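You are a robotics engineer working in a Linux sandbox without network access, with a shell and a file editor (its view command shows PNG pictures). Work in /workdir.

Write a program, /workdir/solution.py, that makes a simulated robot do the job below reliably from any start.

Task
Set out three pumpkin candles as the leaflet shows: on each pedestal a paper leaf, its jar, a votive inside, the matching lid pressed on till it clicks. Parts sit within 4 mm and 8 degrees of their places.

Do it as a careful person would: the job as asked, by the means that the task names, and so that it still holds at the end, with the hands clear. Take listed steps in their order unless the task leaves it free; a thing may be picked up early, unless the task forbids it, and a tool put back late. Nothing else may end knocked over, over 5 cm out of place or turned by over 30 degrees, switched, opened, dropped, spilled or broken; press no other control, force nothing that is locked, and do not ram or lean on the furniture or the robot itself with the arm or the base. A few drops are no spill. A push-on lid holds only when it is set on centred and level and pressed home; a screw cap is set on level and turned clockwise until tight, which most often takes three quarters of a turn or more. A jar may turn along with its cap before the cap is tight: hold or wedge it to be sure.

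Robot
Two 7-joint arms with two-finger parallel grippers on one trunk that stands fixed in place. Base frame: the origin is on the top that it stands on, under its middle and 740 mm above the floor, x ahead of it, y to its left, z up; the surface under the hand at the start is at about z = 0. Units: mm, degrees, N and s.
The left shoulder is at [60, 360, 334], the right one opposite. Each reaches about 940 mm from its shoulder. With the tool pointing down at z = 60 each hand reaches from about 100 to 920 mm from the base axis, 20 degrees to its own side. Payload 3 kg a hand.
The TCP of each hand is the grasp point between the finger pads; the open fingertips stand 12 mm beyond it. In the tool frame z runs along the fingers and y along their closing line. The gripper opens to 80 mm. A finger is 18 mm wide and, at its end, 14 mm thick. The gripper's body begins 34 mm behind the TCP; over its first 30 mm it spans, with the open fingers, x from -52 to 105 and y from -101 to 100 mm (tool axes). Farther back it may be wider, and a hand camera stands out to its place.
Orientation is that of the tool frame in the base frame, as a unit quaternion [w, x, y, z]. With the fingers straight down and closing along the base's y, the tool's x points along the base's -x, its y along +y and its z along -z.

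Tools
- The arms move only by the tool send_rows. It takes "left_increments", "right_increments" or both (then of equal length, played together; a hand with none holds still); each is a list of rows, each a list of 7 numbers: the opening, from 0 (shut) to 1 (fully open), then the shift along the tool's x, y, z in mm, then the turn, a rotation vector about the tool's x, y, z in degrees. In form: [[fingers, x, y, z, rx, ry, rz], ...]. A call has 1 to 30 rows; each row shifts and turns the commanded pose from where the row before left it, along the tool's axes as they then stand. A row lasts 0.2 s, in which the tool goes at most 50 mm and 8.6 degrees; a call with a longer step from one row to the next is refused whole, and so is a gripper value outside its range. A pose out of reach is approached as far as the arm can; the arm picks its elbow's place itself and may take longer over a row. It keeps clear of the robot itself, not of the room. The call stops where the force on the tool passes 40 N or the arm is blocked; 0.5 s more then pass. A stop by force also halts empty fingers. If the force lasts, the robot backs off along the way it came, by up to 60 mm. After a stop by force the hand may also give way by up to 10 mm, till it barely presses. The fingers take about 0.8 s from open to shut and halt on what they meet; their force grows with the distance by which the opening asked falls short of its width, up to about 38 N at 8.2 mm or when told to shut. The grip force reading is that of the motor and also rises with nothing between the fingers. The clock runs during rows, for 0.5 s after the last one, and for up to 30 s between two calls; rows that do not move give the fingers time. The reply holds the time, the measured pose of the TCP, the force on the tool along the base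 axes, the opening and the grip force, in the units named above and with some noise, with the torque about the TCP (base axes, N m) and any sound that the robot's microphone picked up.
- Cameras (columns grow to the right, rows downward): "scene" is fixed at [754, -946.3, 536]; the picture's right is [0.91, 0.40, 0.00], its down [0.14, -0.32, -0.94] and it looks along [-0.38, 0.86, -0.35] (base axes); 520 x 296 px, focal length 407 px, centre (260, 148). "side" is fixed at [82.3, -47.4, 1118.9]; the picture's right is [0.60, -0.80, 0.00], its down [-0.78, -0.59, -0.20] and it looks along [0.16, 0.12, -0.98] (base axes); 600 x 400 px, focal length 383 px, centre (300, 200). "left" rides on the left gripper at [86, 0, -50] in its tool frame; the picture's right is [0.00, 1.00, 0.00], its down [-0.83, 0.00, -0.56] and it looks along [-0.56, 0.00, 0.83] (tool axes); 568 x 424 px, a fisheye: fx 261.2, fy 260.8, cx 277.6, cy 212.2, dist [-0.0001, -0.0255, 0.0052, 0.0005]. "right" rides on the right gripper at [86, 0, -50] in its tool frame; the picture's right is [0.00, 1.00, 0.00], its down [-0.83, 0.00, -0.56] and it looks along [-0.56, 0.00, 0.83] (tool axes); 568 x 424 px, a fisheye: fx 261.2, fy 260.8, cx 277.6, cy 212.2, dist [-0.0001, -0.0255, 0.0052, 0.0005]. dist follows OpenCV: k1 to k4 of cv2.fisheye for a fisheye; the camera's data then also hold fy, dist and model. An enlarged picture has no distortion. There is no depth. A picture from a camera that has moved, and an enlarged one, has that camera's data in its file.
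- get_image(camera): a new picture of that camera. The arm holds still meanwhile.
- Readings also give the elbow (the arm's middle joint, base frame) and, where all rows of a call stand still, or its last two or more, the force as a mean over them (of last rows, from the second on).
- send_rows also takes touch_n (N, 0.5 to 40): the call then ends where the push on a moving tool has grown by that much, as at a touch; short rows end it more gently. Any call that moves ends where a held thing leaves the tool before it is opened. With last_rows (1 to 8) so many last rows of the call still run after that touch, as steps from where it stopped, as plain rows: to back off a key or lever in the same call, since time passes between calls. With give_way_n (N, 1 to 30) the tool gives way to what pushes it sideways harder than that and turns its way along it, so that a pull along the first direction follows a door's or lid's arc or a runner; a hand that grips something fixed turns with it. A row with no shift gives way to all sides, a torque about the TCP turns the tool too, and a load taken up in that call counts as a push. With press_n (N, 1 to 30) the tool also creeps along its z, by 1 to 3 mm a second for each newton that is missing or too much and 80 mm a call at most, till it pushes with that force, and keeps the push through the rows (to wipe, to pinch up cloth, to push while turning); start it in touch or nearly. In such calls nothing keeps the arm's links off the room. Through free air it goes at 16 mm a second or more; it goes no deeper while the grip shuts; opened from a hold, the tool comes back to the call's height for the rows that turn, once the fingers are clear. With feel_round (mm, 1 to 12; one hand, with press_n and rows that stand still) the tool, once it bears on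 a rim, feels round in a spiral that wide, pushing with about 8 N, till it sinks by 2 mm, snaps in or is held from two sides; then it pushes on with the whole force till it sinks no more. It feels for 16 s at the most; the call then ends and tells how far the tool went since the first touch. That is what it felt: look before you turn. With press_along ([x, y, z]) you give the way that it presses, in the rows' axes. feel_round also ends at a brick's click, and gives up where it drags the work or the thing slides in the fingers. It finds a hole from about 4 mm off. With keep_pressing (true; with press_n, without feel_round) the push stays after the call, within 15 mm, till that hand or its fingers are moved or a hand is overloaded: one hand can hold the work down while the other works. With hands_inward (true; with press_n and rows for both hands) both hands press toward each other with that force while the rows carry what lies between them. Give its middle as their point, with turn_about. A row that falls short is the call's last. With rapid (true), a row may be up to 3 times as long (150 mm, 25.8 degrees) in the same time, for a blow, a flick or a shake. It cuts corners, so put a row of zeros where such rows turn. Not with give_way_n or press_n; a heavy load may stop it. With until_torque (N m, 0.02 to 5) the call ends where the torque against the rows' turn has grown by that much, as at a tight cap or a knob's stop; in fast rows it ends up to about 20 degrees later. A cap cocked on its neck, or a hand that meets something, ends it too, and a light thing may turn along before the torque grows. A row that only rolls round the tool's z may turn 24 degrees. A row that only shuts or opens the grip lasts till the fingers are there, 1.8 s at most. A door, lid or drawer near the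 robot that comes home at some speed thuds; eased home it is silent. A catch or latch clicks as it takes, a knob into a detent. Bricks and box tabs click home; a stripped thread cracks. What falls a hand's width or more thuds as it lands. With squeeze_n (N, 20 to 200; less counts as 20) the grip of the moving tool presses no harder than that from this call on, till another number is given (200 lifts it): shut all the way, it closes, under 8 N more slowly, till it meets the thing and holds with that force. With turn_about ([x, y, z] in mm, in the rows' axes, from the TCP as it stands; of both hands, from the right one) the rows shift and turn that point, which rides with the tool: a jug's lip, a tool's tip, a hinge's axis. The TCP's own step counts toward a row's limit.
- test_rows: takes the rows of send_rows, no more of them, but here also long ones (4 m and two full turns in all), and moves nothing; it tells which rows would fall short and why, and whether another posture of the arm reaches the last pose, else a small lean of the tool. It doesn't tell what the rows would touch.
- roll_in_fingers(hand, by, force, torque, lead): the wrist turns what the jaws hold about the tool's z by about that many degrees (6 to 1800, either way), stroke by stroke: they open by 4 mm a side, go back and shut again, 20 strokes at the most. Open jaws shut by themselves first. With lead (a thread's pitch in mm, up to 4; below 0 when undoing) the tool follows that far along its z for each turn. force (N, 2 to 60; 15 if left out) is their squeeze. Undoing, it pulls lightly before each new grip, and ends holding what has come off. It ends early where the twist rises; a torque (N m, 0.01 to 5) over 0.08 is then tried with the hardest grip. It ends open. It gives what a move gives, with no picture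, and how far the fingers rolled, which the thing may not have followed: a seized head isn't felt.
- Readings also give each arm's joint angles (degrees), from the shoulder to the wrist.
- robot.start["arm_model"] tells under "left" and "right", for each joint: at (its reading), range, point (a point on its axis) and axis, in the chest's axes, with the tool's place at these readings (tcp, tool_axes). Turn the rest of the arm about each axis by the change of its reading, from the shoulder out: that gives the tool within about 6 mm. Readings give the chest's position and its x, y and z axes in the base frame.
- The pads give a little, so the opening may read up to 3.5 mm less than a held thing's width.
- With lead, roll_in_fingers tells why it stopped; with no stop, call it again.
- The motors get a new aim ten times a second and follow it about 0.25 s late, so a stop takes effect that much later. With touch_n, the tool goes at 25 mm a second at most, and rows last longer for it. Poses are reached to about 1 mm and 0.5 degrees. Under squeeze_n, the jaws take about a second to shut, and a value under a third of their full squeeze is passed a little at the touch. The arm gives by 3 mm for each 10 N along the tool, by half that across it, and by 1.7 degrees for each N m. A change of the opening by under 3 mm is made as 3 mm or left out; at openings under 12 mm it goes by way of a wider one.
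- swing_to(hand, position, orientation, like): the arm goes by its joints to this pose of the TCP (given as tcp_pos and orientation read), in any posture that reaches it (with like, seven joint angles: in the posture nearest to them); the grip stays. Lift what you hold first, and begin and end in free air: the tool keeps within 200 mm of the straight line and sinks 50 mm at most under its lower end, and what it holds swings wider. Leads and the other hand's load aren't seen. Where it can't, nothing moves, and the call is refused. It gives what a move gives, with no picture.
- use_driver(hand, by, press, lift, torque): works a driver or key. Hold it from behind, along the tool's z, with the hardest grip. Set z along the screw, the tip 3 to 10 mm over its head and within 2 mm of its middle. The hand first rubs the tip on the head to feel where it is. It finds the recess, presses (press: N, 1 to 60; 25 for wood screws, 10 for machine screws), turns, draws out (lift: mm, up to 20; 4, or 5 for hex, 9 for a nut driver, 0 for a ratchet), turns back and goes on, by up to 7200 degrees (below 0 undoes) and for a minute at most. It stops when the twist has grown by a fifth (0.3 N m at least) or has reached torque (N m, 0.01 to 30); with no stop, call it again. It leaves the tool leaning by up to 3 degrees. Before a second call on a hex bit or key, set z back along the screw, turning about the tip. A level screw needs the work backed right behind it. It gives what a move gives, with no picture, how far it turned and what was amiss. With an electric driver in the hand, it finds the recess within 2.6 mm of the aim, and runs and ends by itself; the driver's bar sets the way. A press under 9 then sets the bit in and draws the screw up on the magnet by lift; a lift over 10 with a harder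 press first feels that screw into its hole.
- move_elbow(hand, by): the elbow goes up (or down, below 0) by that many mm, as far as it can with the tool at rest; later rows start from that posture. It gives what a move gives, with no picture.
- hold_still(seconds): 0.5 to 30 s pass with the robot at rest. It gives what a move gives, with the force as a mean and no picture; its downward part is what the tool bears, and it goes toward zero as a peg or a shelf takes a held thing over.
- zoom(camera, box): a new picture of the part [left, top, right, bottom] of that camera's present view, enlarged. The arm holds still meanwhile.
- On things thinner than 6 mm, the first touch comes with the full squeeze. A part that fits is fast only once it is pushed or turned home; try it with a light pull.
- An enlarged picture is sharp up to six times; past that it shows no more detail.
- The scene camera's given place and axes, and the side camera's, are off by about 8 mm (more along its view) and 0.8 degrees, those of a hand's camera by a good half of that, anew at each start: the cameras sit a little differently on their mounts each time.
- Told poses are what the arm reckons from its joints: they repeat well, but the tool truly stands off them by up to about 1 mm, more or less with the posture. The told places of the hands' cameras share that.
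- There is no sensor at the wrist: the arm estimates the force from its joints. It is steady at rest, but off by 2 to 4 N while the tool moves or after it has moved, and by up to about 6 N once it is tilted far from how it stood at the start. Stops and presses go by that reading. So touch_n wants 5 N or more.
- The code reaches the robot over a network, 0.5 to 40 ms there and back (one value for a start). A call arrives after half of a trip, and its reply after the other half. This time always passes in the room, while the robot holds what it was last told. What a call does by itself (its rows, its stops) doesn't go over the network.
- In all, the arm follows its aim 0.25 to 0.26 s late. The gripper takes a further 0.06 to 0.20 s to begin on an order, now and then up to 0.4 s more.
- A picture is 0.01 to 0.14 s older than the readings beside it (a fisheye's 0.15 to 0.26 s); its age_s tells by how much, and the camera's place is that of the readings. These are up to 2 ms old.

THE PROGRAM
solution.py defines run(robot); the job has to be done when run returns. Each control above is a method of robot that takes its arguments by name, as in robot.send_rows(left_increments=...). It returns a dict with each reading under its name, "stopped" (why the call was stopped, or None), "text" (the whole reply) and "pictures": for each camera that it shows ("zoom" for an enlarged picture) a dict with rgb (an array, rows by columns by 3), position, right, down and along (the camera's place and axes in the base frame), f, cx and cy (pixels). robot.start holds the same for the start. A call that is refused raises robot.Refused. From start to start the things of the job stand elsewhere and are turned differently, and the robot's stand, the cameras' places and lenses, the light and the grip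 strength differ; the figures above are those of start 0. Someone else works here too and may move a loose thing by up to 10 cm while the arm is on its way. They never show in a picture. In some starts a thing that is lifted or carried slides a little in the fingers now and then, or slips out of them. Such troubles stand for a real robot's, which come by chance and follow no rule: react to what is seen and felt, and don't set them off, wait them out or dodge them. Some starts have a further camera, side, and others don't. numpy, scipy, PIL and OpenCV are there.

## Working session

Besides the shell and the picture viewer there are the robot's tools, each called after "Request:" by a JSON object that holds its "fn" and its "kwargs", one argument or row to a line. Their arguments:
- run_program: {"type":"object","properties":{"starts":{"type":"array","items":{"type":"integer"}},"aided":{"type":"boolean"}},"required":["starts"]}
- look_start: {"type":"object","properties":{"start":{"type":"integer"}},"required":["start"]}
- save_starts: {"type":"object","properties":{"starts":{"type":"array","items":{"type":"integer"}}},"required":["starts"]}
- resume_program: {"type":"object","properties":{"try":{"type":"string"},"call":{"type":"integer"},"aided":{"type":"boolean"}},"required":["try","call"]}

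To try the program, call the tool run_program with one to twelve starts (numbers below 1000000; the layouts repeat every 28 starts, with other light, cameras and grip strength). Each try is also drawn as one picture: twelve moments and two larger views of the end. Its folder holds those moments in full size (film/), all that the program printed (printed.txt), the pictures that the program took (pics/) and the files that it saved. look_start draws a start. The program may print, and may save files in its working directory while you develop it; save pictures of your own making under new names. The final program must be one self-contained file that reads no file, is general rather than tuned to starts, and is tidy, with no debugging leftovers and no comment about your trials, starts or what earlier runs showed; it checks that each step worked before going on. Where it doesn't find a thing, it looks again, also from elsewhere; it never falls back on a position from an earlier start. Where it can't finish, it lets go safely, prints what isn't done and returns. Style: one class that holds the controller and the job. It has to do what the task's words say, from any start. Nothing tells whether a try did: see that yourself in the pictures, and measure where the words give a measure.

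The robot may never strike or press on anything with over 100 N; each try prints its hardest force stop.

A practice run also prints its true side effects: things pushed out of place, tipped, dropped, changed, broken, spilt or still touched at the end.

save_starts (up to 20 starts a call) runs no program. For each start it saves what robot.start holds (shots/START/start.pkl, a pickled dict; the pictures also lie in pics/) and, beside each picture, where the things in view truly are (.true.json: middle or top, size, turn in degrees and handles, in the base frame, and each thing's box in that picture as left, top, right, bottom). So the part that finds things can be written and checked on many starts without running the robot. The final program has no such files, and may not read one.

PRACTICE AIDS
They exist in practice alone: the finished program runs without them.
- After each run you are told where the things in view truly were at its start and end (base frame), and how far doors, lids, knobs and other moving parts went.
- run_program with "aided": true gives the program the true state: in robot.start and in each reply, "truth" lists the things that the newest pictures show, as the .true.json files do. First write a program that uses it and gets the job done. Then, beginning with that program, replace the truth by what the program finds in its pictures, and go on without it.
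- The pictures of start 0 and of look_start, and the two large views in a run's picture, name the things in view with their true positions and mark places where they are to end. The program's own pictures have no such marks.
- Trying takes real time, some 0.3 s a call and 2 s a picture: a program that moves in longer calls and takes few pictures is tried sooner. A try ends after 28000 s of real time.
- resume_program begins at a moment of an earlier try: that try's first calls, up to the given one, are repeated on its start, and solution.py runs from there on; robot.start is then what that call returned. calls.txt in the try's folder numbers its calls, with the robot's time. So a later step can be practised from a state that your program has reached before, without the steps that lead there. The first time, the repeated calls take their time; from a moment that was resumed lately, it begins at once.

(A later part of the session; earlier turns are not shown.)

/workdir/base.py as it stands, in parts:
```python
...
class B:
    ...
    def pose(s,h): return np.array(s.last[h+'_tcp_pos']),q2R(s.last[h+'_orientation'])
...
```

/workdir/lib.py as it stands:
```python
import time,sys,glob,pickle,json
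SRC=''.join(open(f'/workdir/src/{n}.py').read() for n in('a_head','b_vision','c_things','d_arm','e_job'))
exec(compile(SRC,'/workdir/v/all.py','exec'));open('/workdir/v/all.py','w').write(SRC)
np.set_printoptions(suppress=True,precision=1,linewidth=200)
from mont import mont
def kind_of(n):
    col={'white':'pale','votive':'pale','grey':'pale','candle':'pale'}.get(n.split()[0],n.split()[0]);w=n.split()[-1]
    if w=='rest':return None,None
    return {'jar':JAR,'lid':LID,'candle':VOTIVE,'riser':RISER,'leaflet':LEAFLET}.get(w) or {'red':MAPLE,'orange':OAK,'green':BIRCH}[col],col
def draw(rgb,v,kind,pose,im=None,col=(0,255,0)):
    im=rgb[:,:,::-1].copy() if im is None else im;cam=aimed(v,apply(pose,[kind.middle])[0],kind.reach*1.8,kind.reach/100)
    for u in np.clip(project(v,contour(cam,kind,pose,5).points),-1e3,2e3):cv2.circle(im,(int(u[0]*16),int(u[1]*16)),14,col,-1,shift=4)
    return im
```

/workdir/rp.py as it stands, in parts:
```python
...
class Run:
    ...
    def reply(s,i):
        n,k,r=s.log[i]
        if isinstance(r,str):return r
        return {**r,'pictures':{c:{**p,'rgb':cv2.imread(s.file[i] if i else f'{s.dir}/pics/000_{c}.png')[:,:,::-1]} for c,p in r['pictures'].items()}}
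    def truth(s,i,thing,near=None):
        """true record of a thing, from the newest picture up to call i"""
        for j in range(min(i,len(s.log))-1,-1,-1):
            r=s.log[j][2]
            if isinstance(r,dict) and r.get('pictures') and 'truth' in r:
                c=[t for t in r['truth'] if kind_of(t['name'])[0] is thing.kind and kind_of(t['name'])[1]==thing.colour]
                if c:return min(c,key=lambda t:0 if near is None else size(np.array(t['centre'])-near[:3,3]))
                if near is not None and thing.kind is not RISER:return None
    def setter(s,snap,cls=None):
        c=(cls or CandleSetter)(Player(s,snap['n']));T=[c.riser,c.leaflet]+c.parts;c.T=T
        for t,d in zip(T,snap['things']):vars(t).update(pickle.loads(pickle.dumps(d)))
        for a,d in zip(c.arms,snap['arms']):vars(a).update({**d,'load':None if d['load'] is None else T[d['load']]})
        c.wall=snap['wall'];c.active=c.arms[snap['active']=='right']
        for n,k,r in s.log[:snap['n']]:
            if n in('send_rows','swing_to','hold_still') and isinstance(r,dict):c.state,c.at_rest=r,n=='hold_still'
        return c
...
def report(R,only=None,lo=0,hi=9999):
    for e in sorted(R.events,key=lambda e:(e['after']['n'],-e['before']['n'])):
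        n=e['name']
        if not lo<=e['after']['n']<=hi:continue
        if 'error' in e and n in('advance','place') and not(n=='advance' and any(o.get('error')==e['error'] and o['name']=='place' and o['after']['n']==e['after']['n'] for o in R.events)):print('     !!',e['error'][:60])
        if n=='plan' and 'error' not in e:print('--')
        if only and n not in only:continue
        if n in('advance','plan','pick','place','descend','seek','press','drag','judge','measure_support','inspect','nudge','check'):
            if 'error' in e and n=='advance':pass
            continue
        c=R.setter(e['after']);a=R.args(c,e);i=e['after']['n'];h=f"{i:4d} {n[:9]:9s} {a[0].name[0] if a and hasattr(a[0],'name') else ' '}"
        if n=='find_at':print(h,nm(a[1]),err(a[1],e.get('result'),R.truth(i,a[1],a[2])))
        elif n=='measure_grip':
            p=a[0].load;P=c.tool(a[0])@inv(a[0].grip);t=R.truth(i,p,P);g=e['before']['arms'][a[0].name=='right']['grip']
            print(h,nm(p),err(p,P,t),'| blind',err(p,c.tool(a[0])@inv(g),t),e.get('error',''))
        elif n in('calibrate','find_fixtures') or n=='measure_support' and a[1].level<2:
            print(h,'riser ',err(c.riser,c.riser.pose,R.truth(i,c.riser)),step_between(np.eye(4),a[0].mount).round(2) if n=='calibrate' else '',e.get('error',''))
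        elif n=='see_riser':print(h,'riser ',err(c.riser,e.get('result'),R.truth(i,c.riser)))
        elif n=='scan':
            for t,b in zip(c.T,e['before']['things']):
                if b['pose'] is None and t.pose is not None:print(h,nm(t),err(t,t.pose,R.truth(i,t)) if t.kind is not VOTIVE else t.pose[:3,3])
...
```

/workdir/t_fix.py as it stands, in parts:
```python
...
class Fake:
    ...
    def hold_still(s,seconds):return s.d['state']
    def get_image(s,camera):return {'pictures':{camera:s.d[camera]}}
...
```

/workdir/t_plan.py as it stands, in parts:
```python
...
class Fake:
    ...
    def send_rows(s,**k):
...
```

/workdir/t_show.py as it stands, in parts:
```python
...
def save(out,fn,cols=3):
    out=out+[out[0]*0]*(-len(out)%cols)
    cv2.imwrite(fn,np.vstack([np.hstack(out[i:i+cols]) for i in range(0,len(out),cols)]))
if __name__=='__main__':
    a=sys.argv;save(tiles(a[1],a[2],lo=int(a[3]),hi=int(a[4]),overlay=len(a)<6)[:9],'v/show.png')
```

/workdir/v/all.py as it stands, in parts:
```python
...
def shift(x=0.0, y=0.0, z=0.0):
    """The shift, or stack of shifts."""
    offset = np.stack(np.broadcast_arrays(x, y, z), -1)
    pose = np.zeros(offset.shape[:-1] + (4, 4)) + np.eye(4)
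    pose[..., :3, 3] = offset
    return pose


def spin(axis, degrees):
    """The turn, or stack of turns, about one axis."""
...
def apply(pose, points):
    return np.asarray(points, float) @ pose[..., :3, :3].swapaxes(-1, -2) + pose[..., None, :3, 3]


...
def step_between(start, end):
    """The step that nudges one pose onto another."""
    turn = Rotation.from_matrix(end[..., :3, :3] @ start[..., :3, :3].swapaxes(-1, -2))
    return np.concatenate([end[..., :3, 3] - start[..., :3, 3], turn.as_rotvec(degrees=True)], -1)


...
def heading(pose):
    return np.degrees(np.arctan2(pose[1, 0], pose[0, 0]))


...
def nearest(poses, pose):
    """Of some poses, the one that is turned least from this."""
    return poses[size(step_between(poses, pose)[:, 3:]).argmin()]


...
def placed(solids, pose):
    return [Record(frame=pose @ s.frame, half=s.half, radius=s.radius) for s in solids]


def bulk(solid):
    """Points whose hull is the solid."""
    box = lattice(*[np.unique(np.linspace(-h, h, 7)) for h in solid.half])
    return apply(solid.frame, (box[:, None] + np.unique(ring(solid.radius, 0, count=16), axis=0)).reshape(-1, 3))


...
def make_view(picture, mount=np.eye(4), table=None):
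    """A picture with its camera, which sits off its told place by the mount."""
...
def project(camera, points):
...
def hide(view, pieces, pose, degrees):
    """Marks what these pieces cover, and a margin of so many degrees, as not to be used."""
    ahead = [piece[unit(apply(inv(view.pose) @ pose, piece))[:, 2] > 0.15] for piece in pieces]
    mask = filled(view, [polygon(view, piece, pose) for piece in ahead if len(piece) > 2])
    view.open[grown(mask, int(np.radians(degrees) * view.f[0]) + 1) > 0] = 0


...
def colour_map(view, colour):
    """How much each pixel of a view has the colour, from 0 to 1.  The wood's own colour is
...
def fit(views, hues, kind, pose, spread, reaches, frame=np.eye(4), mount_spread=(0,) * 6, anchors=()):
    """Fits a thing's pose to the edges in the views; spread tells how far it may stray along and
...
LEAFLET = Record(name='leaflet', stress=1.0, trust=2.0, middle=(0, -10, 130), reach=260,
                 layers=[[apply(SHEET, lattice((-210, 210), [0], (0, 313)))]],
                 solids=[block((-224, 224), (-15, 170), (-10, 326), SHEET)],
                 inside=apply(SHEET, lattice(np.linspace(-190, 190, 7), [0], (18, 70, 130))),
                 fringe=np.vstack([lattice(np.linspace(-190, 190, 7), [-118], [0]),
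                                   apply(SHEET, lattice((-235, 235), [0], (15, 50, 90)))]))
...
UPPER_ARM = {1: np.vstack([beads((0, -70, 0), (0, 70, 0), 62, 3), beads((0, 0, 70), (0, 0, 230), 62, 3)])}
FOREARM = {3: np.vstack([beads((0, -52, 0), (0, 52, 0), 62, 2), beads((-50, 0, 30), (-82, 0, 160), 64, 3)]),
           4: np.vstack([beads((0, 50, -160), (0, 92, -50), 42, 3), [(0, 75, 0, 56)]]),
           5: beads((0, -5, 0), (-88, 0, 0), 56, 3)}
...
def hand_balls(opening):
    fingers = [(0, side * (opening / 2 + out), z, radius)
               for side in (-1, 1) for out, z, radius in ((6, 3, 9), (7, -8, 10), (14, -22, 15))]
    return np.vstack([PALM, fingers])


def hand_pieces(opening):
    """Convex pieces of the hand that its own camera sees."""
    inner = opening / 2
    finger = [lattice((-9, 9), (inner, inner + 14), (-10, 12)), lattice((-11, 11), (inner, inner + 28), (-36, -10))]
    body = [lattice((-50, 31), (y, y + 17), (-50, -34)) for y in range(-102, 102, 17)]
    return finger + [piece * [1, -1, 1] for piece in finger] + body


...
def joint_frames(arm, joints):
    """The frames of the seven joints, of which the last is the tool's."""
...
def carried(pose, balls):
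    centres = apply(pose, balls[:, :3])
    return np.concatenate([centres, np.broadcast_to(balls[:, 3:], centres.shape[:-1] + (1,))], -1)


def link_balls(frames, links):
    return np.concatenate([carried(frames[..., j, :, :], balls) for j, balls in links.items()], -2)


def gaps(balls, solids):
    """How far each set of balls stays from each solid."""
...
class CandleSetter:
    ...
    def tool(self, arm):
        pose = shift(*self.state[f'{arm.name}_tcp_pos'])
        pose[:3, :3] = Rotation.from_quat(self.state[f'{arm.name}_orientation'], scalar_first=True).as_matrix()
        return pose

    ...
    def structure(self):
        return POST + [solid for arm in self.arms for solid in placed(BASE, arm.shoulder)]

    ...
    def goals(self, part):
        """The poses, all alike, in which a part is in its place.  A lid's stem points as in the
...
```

```bash
cd /workdir; sed -n '362,372p;380,385p' runs/017_start116/calls.txt | cut -c1-150; python - <<'EOF'
from rp import *
R=Run('017_start116')
for i in(365,366,367):print(i,R.log[i][2]['text'].split('\n')[-2:],R.log[i][2]['time_s'])
for d,i in(('014_start103',None),('014_start99',None),('015_start47',None),('014_start106',None)):
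    R=Run(d)
    for e in R.events:
        if e['name']=='press' and e['after']['n']-e['before']['n']>1:
            r=R.log[e['after']['n']-1][2];print(d,[l for l in r['text'].split('\n') if ':' not in l[:24] or 'heard' in l][-2:])
EOF
cat > solution.py <<'EOF'
import numpy as np
def run(robot):
    def show(tag):
        r=robot.hold_still(seconds=1);print(tag,r['right_tcp_pos'],r['right_contact_force'],r['right_gripper_width'],r.get('heard'))
        r=robot.get_image(camera='right');print('  ',[(t['name'],t['centre']) for t in r['truth'] if 'white' in t['name']])
    show('held')
    robot.send_rows(right_increments=[[0,0,0,-4,0,0,0]]*6);show('lifted')
    robot.send_rows(right_increments=[[0,0,0,4,0,0,0]]*6);show('down')
    r=robot.send_rows(right_increments=[[0]*7]*8,press_n=28);print(r['right_tcp_pos'],r['right_contact_force'],r.get('heard'));show('pressed')
EOF
```

```text
362 478.6 s send_rows
363 480.1 s send_rows
364 481.7 s send_rows
365 483.4 s send_rows
366 500.1 s send_rows
367 501.7 s send_rows
368 503.2 s send_rows
369 506.1 s swing_to
370 507.1 s hold_still
371 507.1 s get_image
372 507.3 s zoom
380 518.0 s send_rows
381 518.9 s send_rows
382 520.0 s send_rows
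383 521.5 s send_rows
384 522.5 s send_rows
385 524.0 s send_rows
365 ['chest axes: [[1.0, 0.0, 0.0002], [0.0, 1.0, 0.0002], [-0.0002, -0.0002, 1.0]]', 'head pan, tilt: [33.5, 58.4]'] 483.4
366 ['chest axes: [[1.0, 0.0, 0.0001], [0.0, 1.0, 0.0001], [-0.0001, -0.0001, 1.0]]', 'head pan, tilt: [33.5, 58.4]'] 500.1
367 ['head pan, tilt: [33.5, 58.4]', 'heard: snap'] 501.7
014_start103 ['heard: snap', 'stopped in row 6 (left hand): it sank and bears again, or is held from two sides; the commanded pose is now the measured one']
014_start99 ['heard: snap', 'stopped in row 6 (right hand): it sank and bears again, or is held from two sides; the commanded pose is now the measured one']
015_start47 ["right joints allow a turn about the tool's z of: [50.0, -270.0]", 'the right tool went since the first touch: [0.5, -1.6, -2.2]']
015_start47 ["right joints allow a turn about the tool's z of: [230.0, -100.0]", 'the right tool went since the first touch: [-1.3, -0.3, -0.3]']
015_start47 ["left joints allow a turn about the tool's z of: [210.0, -120.0]", 'the left tool went since the first touch: [-0.2, 0.2, -1.6]']
015_start47 ['heard: snap', 'stopped in row 6 (left hand): it sank and bears again, or is held from two sides; the commanded pose is now the measured one']
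014_start106 ["right joints allow a turn about the tool's z of: [170.0, -210.0]", 'the right tool went since the first touch: [-0.1, 1.9, 0.0]']
```

Request:
{"fn": "resume_program", "kwargs": {
  "try": "017_start116",
  "call": 382,
  "aided": true
}}

```text
start 116: the program ran to its end; ended at 532 s after 11 calls; force stops 0; side effects: pc lid0 is still touched; picture: runs/018_start116/film.png
truly, at the start (base frame, mm): grey candle riser middle [335.0, 156.0, 38.0], turned -88.0 degrees; red maple paper leaf middle [521.0, 489.0, 23.0], turned -81.0 degrees; white pumpkin jar middle [194.0, 316.0, 29.0], turned -70.0 degrees; votive candle middle [332.0, -124.0, 19.0], turned -72.0 degrees; blue pumpkin jar middle [172.0, 196.0, 24.0], turned -48.0 degrees; votive candle middle [144.0, -40.0, 19.0], turned 28.0 degrees; green birch paper leaf middle [350.0, 482.0, 26.0], turned -105.0 degrees; orange pumpkin jar middle [202.0, 88.0, 24.0], turned 112.0 degrees; votive candle middle [241.0, -271.0, 19.0], turned 112.0 degrees; white jar lid middle [409.0, -205.0, 25.0], turned -34.0 degrees; blue jar lid middle [454.0, 37.0, 25.0], turned -39.0 degrees; orange jar lid middle [586.0, -223.0, 25.0], turned 161.0 degrees; candle leaflet middle [641.0, 156.0, 133.0], turned -101.0 degrees
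truly, at the end (base frame, mm): grey candle riser middle [335.0, 156.0, 38.0], turned -88.0 degrees; red maple paper leaf middle [327.0, 293.0, 54.0], turned 167.0 degrees; white pumpkin jar middle [333.0, 294.0, 65.0], turned 23.0 degrees; votive candle middle [335.0, 156.0, 101.0], turned -26.0 degrees; orange oak paper leaf middle [335.0, 157.0, 89.0], turned -168.0 degrees; blue pumpkin jar middle [335.0, 156.0, 100.0], turned -14.0 degrees; votive candle middle [334.0, 294.0, 66.0], turned 20.0 degrees; green birch paper leaf middle [337.0, 20.0, 70.0], turned -158.0 degrees; orange pumpkin jar middle [341.0, 22.0, 81.0], turned 166.0 degrees; votive candle middle [341.0, 23.0, 82.0], turned 137.0 degrees; white jar lid middle [334.0, 295.0, 109.0], turned -87.0 degrees; blue jar lid middle [454.0, 37.0, 25.0], turned -39.0 degrees; orange jar lid middle [586.0, -223.0, 25.0], turned 161.0 degrees; leaf rest middle [308.0, 535.0, 8.0], turned -96.0 degrees; candle leaflet middle [641.0, 156.0, 133.0], turned -101.0 degrees
held [332.7, 290.7, 118.4] [-1.9, 1.6, 1.0] 8.7 None
   [('white pumpkin jar', [332.0, 293.0, 65.0]), ('white jar lid', [332.0, 293.0, 109.0])]
lifted [333.0, 290.5, 142.3] [-1.4, 0.9, -3.5] 8.7 None
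   [('white pumpkin jar', [333.0, 293.0, 89.0]), ('white jar lid', [333.0, 292.0, 132.0])]
down [333.1, 290.6, 119.0] [-0.9, 1.7, -1.5] 8.7 None
   [('white pumpkin jar', [333.0, 293.0, 65.0]), ('white jar lid', [333.0, 292.0, 109.0])]
[333.7, 293.2, 117.4] [-4.0, -6.7, 27.9] None
pressed [333.9, 293.5, 117.3] [-3.7, -5.8, 27.1] 8.7 None
   [('white pumpkin jar', [333.0, 294.0, 65.0]), ('white jar lid', [334.0, 295.0, 109.0])]
```

```bash
cd /workdir; python - <<'EOF'
from rp import *
for d in('015_start47','014_start106','014_start103','014_start99','017_start116'):
    R=Run(d)
    for e in R.events:
        if e['name']=='press' and e['after']['n']-e['before']['n']>1:
            c=R.setter(e['before']);a=c.active;p=a.load;G=nearest(c.goals(p),c.tool(a)@inv(a.grip))@a.grip
            r=R.log[e['before']['n']][2];print(d,e['before']['n'],a.name,'above home',r[a.name+'_tcp_pos'][2]-G[2,3],'tool z',c.tool(a)[:3,2])
R=Run('017_start47');o=[]
for d in glob.glob('runs/017*'):
    R=Run(d)
    for e in R.events:
        if e['name']=='press':
            c=R.setter(e['before']);a=c.active;p=a.load;G=nearest(c.goals(p),c.tool(a)@inv(a.grip))@a.grip
            o.append((c.tool(a)[2,3]-G[2,3],R.log[e['before']['n']][2][a.name+'_tcp_pos'][2]-G[2,3]))
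print(np.array(o).T)
EOF
cat > solution.py <<'EOF'
import numpy as np
from scipy.spatial.transform import Rotation
def run(robot):
    s=robot.start;h=min(('left','right'),key=lambda h:s[h+'_tcp_pos'][2])
    down=(-Rotation.from_quat(s[h+'_orientation'],scalar_first=True).as_matrix()[2]).tolist()
    def say(t,r):print(t,r[h+'_tcp_pos'],r[h+'_contact_force'],r[h+'_gripper_width'],r.get('heard'),r['stopped'])
    def look():
        r=robot.get_image(camera=h);print('  ',[(t['name'],t['centre'],t['tilt'],t['yaw']) for t in r['truth'] if 'jar' in t['name'] and np.hypot(*(np.array(t['centre'])-s[h+'_tcp_pos'])[:2])<40])
    say('start',s);look()
    say('open',robot.send_rows(**{h+'_increments':[[19/80]+[0]*6]}));look()
    for n in(18,26):
        r=robot.send_rows(**{h+'_increments':[[19/80]+[0]*6]*8},press_n=n,press_along=down);say(n,r);look()
        if r.get('heard'):break
    say('up',robot.send_rows(**{h+'_increments':[[37/80]+[0]*6]+[[37/80]+[-10*x for x in down]+[0]*3]*4}));look()
EOF
```

```text
015_start47 478 right above home 2.2810459343103417 tool z [-0.4  0.5 -0.7]
015_start47 511 right above home 0.44077238423301424 tool z [-0.5  0.5 -0.7]
015_start47 612 left above home 0.20678657796401012 tool z [-0.5 -0.8 -0.3]
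015_start47 639 left above home -3.300360641828078 tool z [-0.4 -0.7 -0.6]
014_start106 504 right above home 3.304927301846007 tool z [-0.  -0.1 -1. ]
014_start103 712 left above home 0.9597475658626138 tool z [-0.   0.3 -1. ]
014_start99 491 right above home 3.8619957806611467 tool z [-0.1  0.3 -1. ]
017_start116 365 right above home 2.486245514394156 tool z [-0.  0. -1.]
[[ 1.5  2.   1.8  2.7  1.8  1.9  1.5  2.   1.6  2.7  2.   1.7  2.6  2.   1.5  1.6  2.4  2.1]
 [-0.   0.8  0.5  1.1  0.4  0.7 -0.   0.2  0.2  1.4  0.7  0.4  2.5  0.4  0.2  0.3  1.3  0.8]]
```

Request:
{"fn": "resume_program", "kwargs": {
  "try": "017_start116",
  "call": 365,
  "aided": true
}}

```text
start 116: the program ran to its end; ended at 492 s after 9 calls; force stops 0; side effects: none; picture: runs/019_start116/film.png
truly, at the start (base frame, mm): grey candle riser middle [335.0, 156.0, 38.0], turned -88.0 degrees; red maple paper leaf middle [521.0, 489.0, 23.0], turned -81.0 degrees; white pumpkin jar middle [194.0, 316.0, 29.0], turned -70.0 degrees; votive candle middle [332.0, -124.0, 19.0], turned -72.0 degrees; blue pumpkin jar middle [172.0, 196.0, 24.0], turned -48.0 degrees; votive candle middle [144.0, -40.0, 19.0], turned 28.0 degrees; green birch paper leaf middle [350.0, 482.0, 26.0], turned -105.0 degrees; orange pumpkin jar middle [202.0, 88.0, 24.0], turned 112.0 degrees; votive candle middle [241.0, -271.0, 19.0], turned 112.0 degrees; white jar lid middle [409.0, -205.0, 25.0], turned -34.0 degrees; blue jar lid middle [454.0, 37.0, 25.0], turned -39.0 degrees; orange jar lid middle [586.0, -223.0, 25.0], turned 161.0 degrees; candle leaflet middle [641.0, 156.0, 133.0], turned -101.0 degrees
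truly, at the end (base frame, mm): grey candle riser middle [335.0, 156.0, 38.0], turned -88.0 degrees; red maple paper leaf middle [326.0, 293.0, 54.0], turned 167.0 degrees; white pumpkin jar middle [330.0, 293.0, 65.0], turned 21.0 degrees; votive candle middle [335.0, 156.0, 101.0], turned -26.0 degrees; orange oak paper leaf middle [335.0, 157.0, 89.0], turned -168.0 degrees; blue pumpkin jar middle [335.0, 156.0, 100.0], turned -14.0 degrees; votive candle middle [331.0, 293.0, 66.0], turned 18.0 degrees; green birch paper leaf middle [337.0, 20.0, 70.0], turned -158.0 degrees; orange pumpkin jar middle [341.0, 22.0, 81.0], turned 166.0 degrees; votive candle middle [341.0, 23.0, 82.0], turned 137.0 degrees; white jar lid middle [330.0, 294.0, 108.0], turned -87.0 degrees; blue jar lid middle [454.0, 37.0, 25.0], turned -39.0 degrees; orange jar lid middle [586.0, -223.0, 25.0], turned 161.0 degrees; leaf rest middle [308.0, 535.0, 8.0], turned -96.0 degrees; candle leaflet middle [641.0, 156.0, 133.0], turned -101.0 degrees
start [330.0, 289.5, 120.2] [-3.0, -2.6, 17.1] 8.6 None None
   [('white pumpkin jar', [329.0, 292.0, 65.0], 0, 21.0), ('white jar lid', [330.0, 292.0, 108.0], 0, -87.0)]
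open [330.0, 289.4, 120.4] [-1.7, 0.8, 0.9] 18.6 snap None
   [('white pumpkin jar', [330.0, 292.0, 65.0], 0, 21.0), ('white jar lid', [330.0, 292.0, 108.0], 0, -87.0)]
18 [330.4, 290.0, 116.9] [-3.0, -4.0, 18.8] 18.6 None None
   [('white pumpkin jar', [330.0, 292.0, 65.0], 0, 21.0), ('white jar lid', [330.0, 293.0, 108.0], 0, -87.0)]
26 [330.7, 291.5, 117.1] [-4.6, -7.0, 26.9] 18.6 None None
   [('white pumpkin jar', [330.0, 293.0, 65.0], 0, 21.0), ('white jar lid', [330.0, 294.0, 108.0], 0, -87.0)]
up [330.1, 289.6, 142.4] [-0.3, 0.2, -0.9] 36.7 None None
   [('white pumpkin jar', [330.0, 293.0, 65.0], 0, 21.0), ('white jar lid', [330.0, 294.0, 108.0], 0, -87.0)]
```

Request:
{"fn": "resume_program", "kwargs": {
  "try": "015_start47",
  "call": 478,
  "aided": true
}}

```text
start 47: the program ran to its end; ended at 660 s after 7 calls; force stops 0; side effects: none; picture: runs/020_start47/film.png
truly, at the start (base frame, mm): grey candle riser middle [217.0, 241.0, 38.0], turned -87.0 degrees; red maple paper leaf middle [517.0, 612.0, 24.0], turned 145.0 degrees; white pumpkin jar middle [132.0, -129.0, 24.0], turned 64.0 degrees; votive candle middle [416.0, -189.0, 19.0], turned -120.0 degrees; orange oak paper leaf middle [106.0, 518.0, 22.0], turned -9.0 degrees; blue pumpkin jar middle [364.0, 301.0, 24.0], turned 113.0 degrees; votive candle middle [415.0, -53.0, 19.0], turned 84.0 degrees; green birch paper leaf middle [319.0, 585.0, 26.0], turned 96.0 degrees; orange pumpkin jar middle [62.0, 208.0, 24.0], turned 177.0 degrees; votive candle middle [79.0, 50.0, 19.0], turned -99.0 degrees; white jar lid middle [333.0, -86.0, 25.0], turned 55.0 degrees; blue jar lid middle [180.0, -234.0, 25.0], turned 137.0 degrees; orange jar lid middle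 [360.0, 77.0, 25.0], turned 40.0 degrees; candle leaflet middle [556.0, 217.0, 133.0], turned -89.0 degrees; leaf rest middle [329.0, 539.0, 8.0], turned -80.0 degrees
truly, at the end (base frame, mm): grey candle riser middle [217.0, 241.0, 38.0], turned -87.0 degrees; red maple paper leaf middle [207.0, 377.0, 54.0], turned 163.0 degrees; white pumpkin jar middle [210.0, 369.0, 65.0], turned 27.0 degrees; votive candle middle [210.0, 369.0, 66.0], turned -125.0 degrees; orange oak paper leaf middle [216.0, 240.0, 89.0], turned -167.0 degrees; blue pumpkin jar middle [217.0, 241.0, 100.0], turned 94.0 degrees; votive candle middle [219.0, 239.0, 101.0], turned 144.0 degrees; green birch paper leaf middle [219.0, 106.0, 70.0], turned -157.0 degrees; orange pumpkin jar middle [229.0, 105.0, 81.0], turned 165.0 degrees; votive candle middle [79.0, 50.0, 19.0], turned -99.0 degrees; white jar lid middle [210.0, 369.0, 107.0], turned -70.0 degrees; blue jar lid middle [180.0, -234.0, 25.0], turned 137.0 degrees; orange jar lid middle [360.0, 77.0, 25.0], turned 40.0 degrees; leaf rest middle [329.0, 539.0, 8.0], turned -80.0 degrees; candle leaflet middle [526.0, 217.0, 133.0], turned -81.0 degrees
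start [209.5, 372.6, 122.4] [-3.3, 0.6, 5.5] 8.8 None None
   [('white pumpkin jar', [210.0, 369.0, 65.0], 0, 27.0), ('white jar lid', [212.0, 371.0, 110.0], 6, -71.0)]
open [209.5, 372.5, 122.6] [-2.4, -1.2, -1.9] 18.7 None None
   [('white pumpkin jar', [210.0, 369.0, 65.0], 0, 27.0), ('white jar lid', [211.0, 369.0, 108.0], 0, -71.0)]
18 [209.9, 373.6, 117.5] [-3.4, -0.5, 17.2] 18.9 snap None
   [('white pumpkin jar', [210.0, 369.0, 65.0], 0, 27.0), ('white jar lid', [210.0, 369.0, 107.0], 1, -71.0)]
up [209.9, 372.8, 147.0] [-3.3, -1.1, -1.3] 37.0 None None
   [('white pumpkin jar', [210.0, 369.0, 65.0], 0, 27.0), ('white jar lid', [210.0, 369.0, 107.0], 0, -70.0)]
```

Request:
{"fn": "resume_program", "kwargs": {
  "try": "014_start106",
  "call": 504,
  "aided": true
}}

```text
start 106: the program ran to its end; ended at 620 s after 7 calls; force stops 0; side effects: none; picture: runs/021_start106/film.png
truly, at the start (base frame, mm): grey candle riser middle [347.0, 56.0, 38.0], turned -89.0 degrees; red maple paper leaf middle [548.0, 463.0, 23.0], turned -176.0 degrees; white pumpkin jar middle [211.0, 14.0, 24.0], turned -26.0 degrees; votive candle middle [471.0, 62.0, 19.0], turned 88.0 degrees; orange oak paper leaf middle [183.0, 479.0, 25.0], turned 65.0 degrees; blue pumpkin jar middle [110.0, 94.0, 24.0], turned 72.0 degrees; votive candle middle [366.0, -377.0, 19.0], turned 144.0 degrees; green birch paper leaf middle [362.0, 418.0, 30.0], turned -95.0 degrees; orange pumpkin jar middle [109.0, 221.0, 24.0], turned -130.0 degrees; votive candle middle [196.0, -146.0, 19.0], turned 9.0 degrees; white jar lid middle [461.0, -185.0, 25.0], turned 108.0 degrees; blue jar lid middle [429.0, -286.0, 25.0], turned -142.0 degrees; orange jar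 lid middle [509.0, -53.0, 25.0], turned -5.0 degrees; candle leaflet middle [664.0, 107.0, 133.0], turned -86.0 degrees
truly, at the end (base frame, mm): grey candle riser middle [347.0, 56.0, 38.0], turned -89.0 degrees; red maple paper leaf middle [343.0, 193.0, 54.0], turned 166.0 degrees; white pumpkin jar middle [347.0, 194.0, 65.0], turned 55.0 degrees; votive candle middle [347.0, 192.0, 66.0], turned 76.0 degrees; orange oak paper leaf middle [348.0, 57.0, 89.0], turned -169.0 degrees; blue pumpkin jar middle [345.0, 60.0, 100.0], turned 58.0 degrees; votive candle middle [347.0, -80.0, 82.0], turned -152.0 degrees; green birch paper leaf middle [345.0, -80.0, 70.0], turned -159.0 degrees; orange pumpkin jar middle [348.0, -78.0, 81.0], turned -90.0 degrees; votive candle middle [345.0, 60.0, 101.0], turned 35.0 degrees; white jar lid middle [347.0, 194.0, 107.0], turned -87.0 degrees; blue jar lid middle [429.0, -286.0, 25.0], turned -142.0 degrees; orange jar lid middle [509.0, -53.0, 25.0], turned -5.0 degrees; leaf rest middle [366.0, 422.0, 8.0], turned -97.0 degrees; candle leaflet middle [664.0, 107.0, 133.0], turned -86.0 degrees
start [347.4, 195.4, 120.0] [0.6, -1.4, 16.6] 8.6 None None
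   [('white pumpkin jar', [346.0, 194.0, 66.0], 3, 55.0), ('white jar lid', [347.0, 198.0, 109.0], 6, -87.0)]
open [347.2, 195.4, 121.0] [1.4, -0.4, 0.7] 18.6 None None
   [('white pumpkin jar', [346.0, 193.0, 65.0], 0, 55.0), ('white jar lid', [346.0, 194.0, 108.0], 0, -87.0)]
18 [348.2, 198.0, 115.5] [-2.0, -1.7, 18.0] 18.6 snap None
   [('white pumpkin jar', [347.0, 194.0, 66.0], 2, 55.0), ('white jar lid', [347.0, 196.0, 108.0], 3, -87.0)]
up [346.7, 196.0, 146.0] [0.2, -2.1, 0.1] 36.8 None None
   [('white pumpkin jar', [347.0, 194.0, 65.0], 0, 55.0), ('white jar lid', [347.0, 194.0, 107.0], 0, -87.0)]
```

```bash
cd /workdir; cat > t_moved.py <<'EOF'
"""when fixtures moved"""
from rp import *
for d in sorted(sum((glob.glob(f'runs/{a}*') for a in sys.argv[1:]),[])):
    try:R=Run(d)
    except Exception:continue
    last={}
    for i,(n,k,r) in enumerate(R.log):
        if not isinstance(r,dict) or not r.get('pictures'):continue
        for t in r.get('truth',[]):
            if t['name'] in('candle leaflet','grey candle riser','leaf rest'):
                p=np.array(t['centre']+[t['yaw']]);j,q=last.get(t['name'],(i,p))
                if np.abs(p-q).max()>1.5:print(d[5:],t['name'],j,q,'->',i,p)
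                last[t['name']]=(i,p)
EOF
python t_moved.py 01
```

```text
013_start66 leaf rest 107 [253. 198.   8. -86.] -> 115 [294. 177.   8. -82.]
013_start75 candle leaflet 66 [556. 217. 133. -89.] -> 77 [539. 216. 133. -85.]
014_start103 candle leaflet 82 [556. 217. 133. -89.] -> 91 [546. 216. 133. -87.]
014_start85 leaf rest 106 [460. 457.   8. -88.] -> 114 [494. 467.   8. -90.]
015_start47 candle leaflet 57 [556. 217. 133. -89.] -> 68 [518. 221. 133. -79.]
015_start47 candle leaflet 313 [518. 221. 133. -79.] -> 321 [520. 222. 133. -80.]
015_start47 candle leaflet 383 [521. 222. 133. -80.] -> 401 [525. 221. 133. -81.]
017_start122 leaf rest 108 [253. 198.   8. -86.] -> 116 [294. 176.   8. -82.]
017_start131 candle leaflet 65 [556. 217. 133. -89.] -> 103 [562. 211. 133. -90.]
017_start47 candle leaflet 42 [556. 217. 133. -89.] -> 73 [552. 209. 133. -89.]
017_start47 candle leaflet 73 [552. 209. 133. -89.] -> 84 [526. 207. 133. -82.]
017_start47 candle leaflet 308 [526. 207. 133. -82.] -> 318 [529. 208. 133. -82.]
```

```bash
cd /workdir; python - <<'EOF'
from rp import *
for d,a,b in(('015_start47',57,70),('017_start47',60,85),('017_start131',65,104)):
    R=Run(d);print(d)
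    e=[e for e in R.events if e['after']['n']>=a][0];c=R.setter(e['after']);L=c.leaflet;print('leaflet est',L.pose[:3,3],heading(L.pose),'middle',apply(L.pose,[(0,0,133)]))
    S=placed(LEAFLET.solids,L.pose);prev={}
    for i in range(a-3,b):
        n,k,r=R.log[i]
        if n not in('send_rows','swing_to') or isinstance(r,str):continue
        h=k.get('hand') or ('left' if 'left_increments' in k else 'right');arm=c.arms[h=='right'];q=np.array(r[h+'_joint angles']);q0=prev.get(h,q);prev[h]=q
        F=joint_frames(arm,np.linspace(q0,q,20))
        g=[gaps(x,S).min() for x in(carried(F[:,-1],hand_balls(r[h+'_gripper_width'])),link_balls(F,FOREARM),link_balls(F,UPPER_ARM))]
        print(i,n[:5],h[0],np.array(r[h+'_tcp_pos']),'F',np.array(r[h+'_contact_force']),'w',r[h+'_gripper_width'],np.array(g),(r['stopped'] or '')[:40],r.get('heard') or '')
EOF
```

```text
015_start47
leaflet est [553.1 208.6  -0. ] -88.91200016614224 middle [[553.1 208.6 133. ]]
54 swing l [548.7 588.4 249. ] F [-2.5  1.5  1.3] w 31.7 [ 48.9 100.  100. ]  
55 swing l [607.7 561.6 100.7] F [-3.2  2.3  0.2] w 31.7 [ 13.2  13.8 100. ]  
59 send_ l [566.4 578.9  62.1] F [-1.9  2.1  0.8] w 31.7 [ 13.2  12.7 100. ]  
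60 send_ l [566.3 579.5  38.3] F [-2.9  0.6  0.5] w 31.7 [ 23.1  20.  100. ]  
61 send_ l [568.2 579.8  34.1] F [-2.6  1.7  1.3] w 31.7 [ 23.9  21.7 100. ]  
62 send_ l [566.7 579.9  31.8] F [-1.4  1.6  0.9] w 3.5 [ 23.7  21.8 100. ]  
63 send_ l [607.8 560.  101.5] F [-2.4  0.5  0.5] w 3.5 [ 11.2  10.6 100. ]  
64 swing l [523.8 635.7 258.7] F [-3.6  1.3  0.8] w 3.5 [ 11.2  13.2 100. ]  
65 swing l [371.7 425.5 292.9] F [-0.9  1.3 -0.7] w 3.5 [ 53.5 100.  100. ]  
66 swing l [304.1 350.3 136.6] F [-1.3  3.1  0.3] w 3.5 [ 76.6  89.6 100. ]  
017_start47
leaflet est [553.1 208.9   0. ] -88.85545224948693 middle [[553.1 208.9 133. ]]
58 swing l [381.5  89.2 368.6] F [-2.1  1.9  0.7] w 64.0 [196. 100. 100.]  
59 swing l [347.2 360.1 670.6] F [-1.8  1.2  0.4] w 64.0 [196. 100. 100.]  
60 send_ r [ 347.1 -359.6  670.1] F [-1.6 -0.5 -0.9] w 64.0 [100. 100. 100.]  
61 swing r [391.8 -40.9 378.6] F [-2.3 -0.9  0.1] w 64.0 [202.8 100.  100. ]  
62 swing r [121.   44.4 106.4] F [-2.  -0.4 -0.1] w 64.0 [167.9 197.3 100. ]  
66 swing r [394.4 -42.5 376.5] F [-1.8 -1.5 -1. ] w 64.0 [166.2 196.3 100. ]  
67 swing r [ 346.6 -360.2  670. ] F [-1.3  0.7 -1.3] w 64.0 [201.1 100.  100. ]  
68 send_ l [347.6 359.6 670.2] F [-3.3 -0.3  1.1] w 31.9 [100. 100. 100.]  
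69 swing l [539.2 523.9 497. ] F [-2.9  0.6  1.2] w 31.9 [100. 100. 100.]  
70 swing l [619.6 681.1 227. ] F [-4.4  0.5  1.9] w 31.9 [ 57.8  46.6 100. ]  
71 swing l [608.  561.   98.8] F [-3.4  2.6  0.7] w 31.9 [ 11.9  12.  100. ]  
75 send_ l [566.2 579.9  62.1] F [-1.4  0.9  1.6] w 31.9 [ 11.9  11.2 100. ]  
76 send_ l [566.7 579.3  39. ] F [-2.9  0.9  1.2] w 31.9 [ 22.8  21.4 100. ]  
77 send_ l [566.6 579.6  32.1] F [-1.3  1.   1.9] w 31.9 [ 22.8  22.  100. ]  
78 send_ l [566.7 579.6  32.1] F [-1.3  1.   1.8] w 3.3 [ 23.1  22.6 100. ]  
79 send_ l [606.8 561.  101.3] F [-2.3  2.4  0.3] w 3.3 [ 11.4  10.2 100. ]  
80 swing l [568.9 637.3 188.1] F [-2.4  2.1  1. ] w 3.3 [ 11.4  12.5 100. ]  
81 swing l [427.  501.8 282.7] F [-1.5  2.5  2.1] w 3.3 [ 63.3 101.6 100. ]  
82 swing l [305.  348.7 137.2] F [-2.8  1.5  0.6] w 3.3 [ 40.9  57.4 100. ]  
017_start131
leaflet est [544.5 212.7  -0. ] -85.66223197005685 middle [[544.5 212.7 133. ]]
62 send_ l [495.8 611.9 264.5] F [ 0.8 -0.1  1.9] w 31.7 [ 96. 100. 100.]  
63 swing l [626.9 534.9 111.5] F [-0.7 -0.9  1.1] w 31.7 [ 29.   65.7 100. ]  
67 send_ l [635.5 522.6  53.3] F [-0.2  0.5  2.2] w 31.7 [ 15.6  37.1 100. ]  
68 send_ l [635.9 523.4  30.8] F [-1.  -0.4  2.2] w 31.7 [ 15.6  34.4 100. ]  
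69 send_ l [635.9 523.1  23.3] F [-0.3 -1.3  1.2] w 31.7 [ 16.6  33.  100. ]  
70 send_ l [636.  523.2  24. ] F [-0.7 -0.7  1.8] w 3.3 [ 16.6  33.  100. ]  
71 send_ l [626.2 535.1 111.7] F [-0.5 -1.1  1. ] w 3.3 [ 16.6  33.2 100. ]  
72 swing l [678.5 611.9 176.8] F [-0.7 -1.   0. ] w 3.3 [ 28.5  66.  100. ]  
73 swing l [731.2 656.9 319.9] F [-0.9 -1.6 -0.5] w 3.3 [ 63.4  84.1 100. ]  
74 swing l [ 646.3 -151.4  462.5] F [-0.1 -1.4  2. ] w 3.3 [ 99. 100. 100.]  
75 swing l [ 579.2 -256.9  112.1] F [-0.5 -1.5  2.1] w 3.3 [ 98.8  64.2 100. ]  
79 send_ l [ 589.3 -268.2   54. ] F [-0.4 -0.7  1.7] w 3.3 [100.   41.2 100. ]  
80 send_ l [ 589.2 -268.2   30.7] F [-0.2 -0.6  2.2] w 3.3 [100.   32.7 100. ]  
81 send_ l [ 589.6 -268.2   24.2] F [-0.8 -0.3  0.8] w 3.3 [100.   30.5 100. ]  
82 send_ l [ 589.7 -268.2   24.3] F [-0.8 -0.3  0.9] w 31.4 [100.   30.5 100. ]  
83 send_ l [ 579.3 -255.5  110.6] F [-0.4 -1.   1.9] w 31.4 [100.   30.5 100. ]  
86 swing l [642.2  90.1 482. ] F [-0.7 -0.8  1.6] w 31.4 [ 59.1  48.3 100. ]  
87 swing l [347.  359.7 670.6] F [ 0.6 -0.6  1.5] w 31.4 [100. 100. 100.]  
88 send_ r [ 347.2 -360.1  670.3] F [ 0.7  1.2 -2.3] w 31.5 [100. 100. 100.]  
89 swing r [ 569.8 -311.   430.4] F [-2.3 -0.9  0.6] w 31.5 [100. 100. 100.]  
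90 swing r [ 602.5 -276.1  112.6] F [-2.3  0.2  0.2] w 31.5 [100. 100. 100.]  
94 send_ r [ 590.  -270.3   54.3] F [-1.9 -1.2 -1.4] w 31.5 [100. 100. 100.]  
95 send_ r [ 590.  -269.8   30.4] F [-0.3  0.  -0.2] w 31.5 [100. 100. 100.]  
96 send_ r [ 589.8 -269.9   23.8] F [0.6 2.8 0. ] w 31.5 [100. 100. 100.]  
97 send_ r [ 589.7 -269.9   23.8] F [0.6 2.8 0. ] w 3.3 [100. 100. 100.]  
98 send_ r [ 603.2 -277.7  111.8] F [-3.   1.9 -0.6] w 3.3 [100. 100. 100.]  
99 swing r [ 643.3 -245.3  259.9] F [-0.4  0.1 -1.8] w 3.3 [100. 100. 100.]  
100 swing r [654.    0.8 437.7] F [-0.1 -0.3 -3.2] w 3.3 [109.5 100.  100. ]  
101 swing r [277.5 359.2 151.3] F [-0.1  1.4 -1.8] w 3.3 [ 65.3 174.9 100. ]  
```

```bash
cd /workdir; cat > t_leaflet.py <<'EOF'
from rp import *
from t_show import save
out=[]
for d in sorted(glob.glob('runs/01[457]*')):
    R=Run(d);e=[e for e in R.events if e['name']=='find_fixtures'][-1];f=[e for e in R.events if e['name']=='calibrate'][-1]
    c=R.setter(f['after']);t=R.truth(e['after']['n'],c.leaflet);T=shift(*t['centre'][:2])@spin(Z,t['yaw'])
    idx=[i for i in range(e['before']['n'],e['after']['n']) if i in R.file];V=[];P=[]
    for i in idx:
        h=R.log[i][1]['camera'];a=c.arms[h=='right'];pic=R.reply(i)['pictures'][h];v=make_view(pic,a.mount,a.table)
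        hide(v,hand_pieces(80),v.told@inv(a.eye),.8);hide(v,[bulk(s) for s in c.structure()],np.eye(4),.6);V.append(v);P.append(pic)
    H=[colour_map(v,'pale') for v in V]
    g=fit(V,H,LEAFLET,c.leaflet.pose,(15,15,0,0,0,5),(14,10,8,6,4,3))
    E=lambda p:step_between(np.eye(4),inv(T)@p)[[0,1,5]]
    print(d[5:],E(c.leaflet.pose),E(g.pose),f'{g.quality:.2f}',t['size'])
    if d[5:] in('017_start131','015_start47'):
        for v,p in zip(V,P):
            im=draw(p['rgb'],v,LEAFLET,T);im=draw(p['rgb'],v,LEAFLET,c.leaflet.pose,im,(0,0,255));u=project(v,T[:3,3]+[0,0,130]).astype(int)
            x,y=np.clip(u-[110,90],0,[568-220,424-180]);out.append(cv2.resize(im[y:y+180,x:x+220],None,fx=3,fy=3,interpolation=cv2.INTER_CUBIC))
save(out,'v/show.png',2)
EOF
python t_leaflet.py
```

```text
014_start103 [  1.7 -10.4   3.4] [  0.3 -14.6   0.8] 0.53 [420.0, 193.0, 265.0]
014_start106 [ 2.7  2.4 -0.7] [-0.3 -0.  -1. ] 0.58 [420.0, 193.0, 265.0]
014_start108 [-0.9  1.4  1.6] [-3.7  1.2  0.5] 0.62 [420.0, 193.0, 265.0]
014_start85 [-0.8 -3.4 -0.1] [-1.7  0.3  0.1] 0.69 [420.0, 193.0, 265.0]
014_start88 [14.5 -2.  -0.1] [ 8.6 -0.   0.3] 0.59 [420.0, 193.0, 265.0]
014_start89 [-0.8 -5.5  2.3] [-1.7 -7.7  3. ] 0.43 [420.0, 193.0, 265.0]
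014_start93 [ 3.4 -3.1  0.4] [-4.8  0.1  0.4] 0.52 [420.0, 193.0, 265.0]
014_start99 [ 1.9 -5.3  3.6] [ 1.4 -9.2  3.3] 0.36 [420.0, 193.0, 265.0]
015_start108 [-0.8  1.6  1.6] [-5.   1.3  0.5] 0.61 [420.0, 193.0, 265.0]
015_start32 [-8.3  3.2  2.1] [-3.7 -0.5  0.4] 0.52 [420.0, 193.0, 265.0]
015_start43 [-2.2 -5.5  1.1] [-7.2 -7.4  2.6] 0.38 [420.0, 193.0, 265.0]
015_start47 [ 8.3 -3.1  0.1] [-3.3 -0.6  0.3] 0.50 [420.0, 193.0, 265.0]
015_start50 [-0.7 -1.9 -0.6] [-1.2  0.7 -0.4] 0.57 [420.0, 193.0, 265.0]
015_start52 [ 1.8 -4.6  2.5] [-4.3  0.   0.4] 0.60 [420.0, 193.0, 265.0]
017_start116 [-6.4 -4.   0.6] [-4.8  0.3  0.5] 0.66 [420.0, 193.0, 265.0]
017_start122 [ 0.7 -5.5  0.2] [-0.2 -0.3 -0.1] 0.68 [420.0, 193.0, 265.0]
017_start131 [  4.1 -11.5   3.3] [ -0.6 -14.    1.4] 0.53 [420.0, 193.0, 265.0]
017_start135 [-3.2 -0.4 -1.7] [1.9 1.8 0.5] 0.61 [420.0, 193.0, 265.0]
017_start32 [-8.2  3.2  2.1] [-4.1 -0.2  0.3] 0.56 [420.0, 193.0, 265.0]
017_start47 [ 8.  -3.   0.1] [-3.1 -0.4  0.2] 0.49 [420.0, 193.0, 265.0]
```

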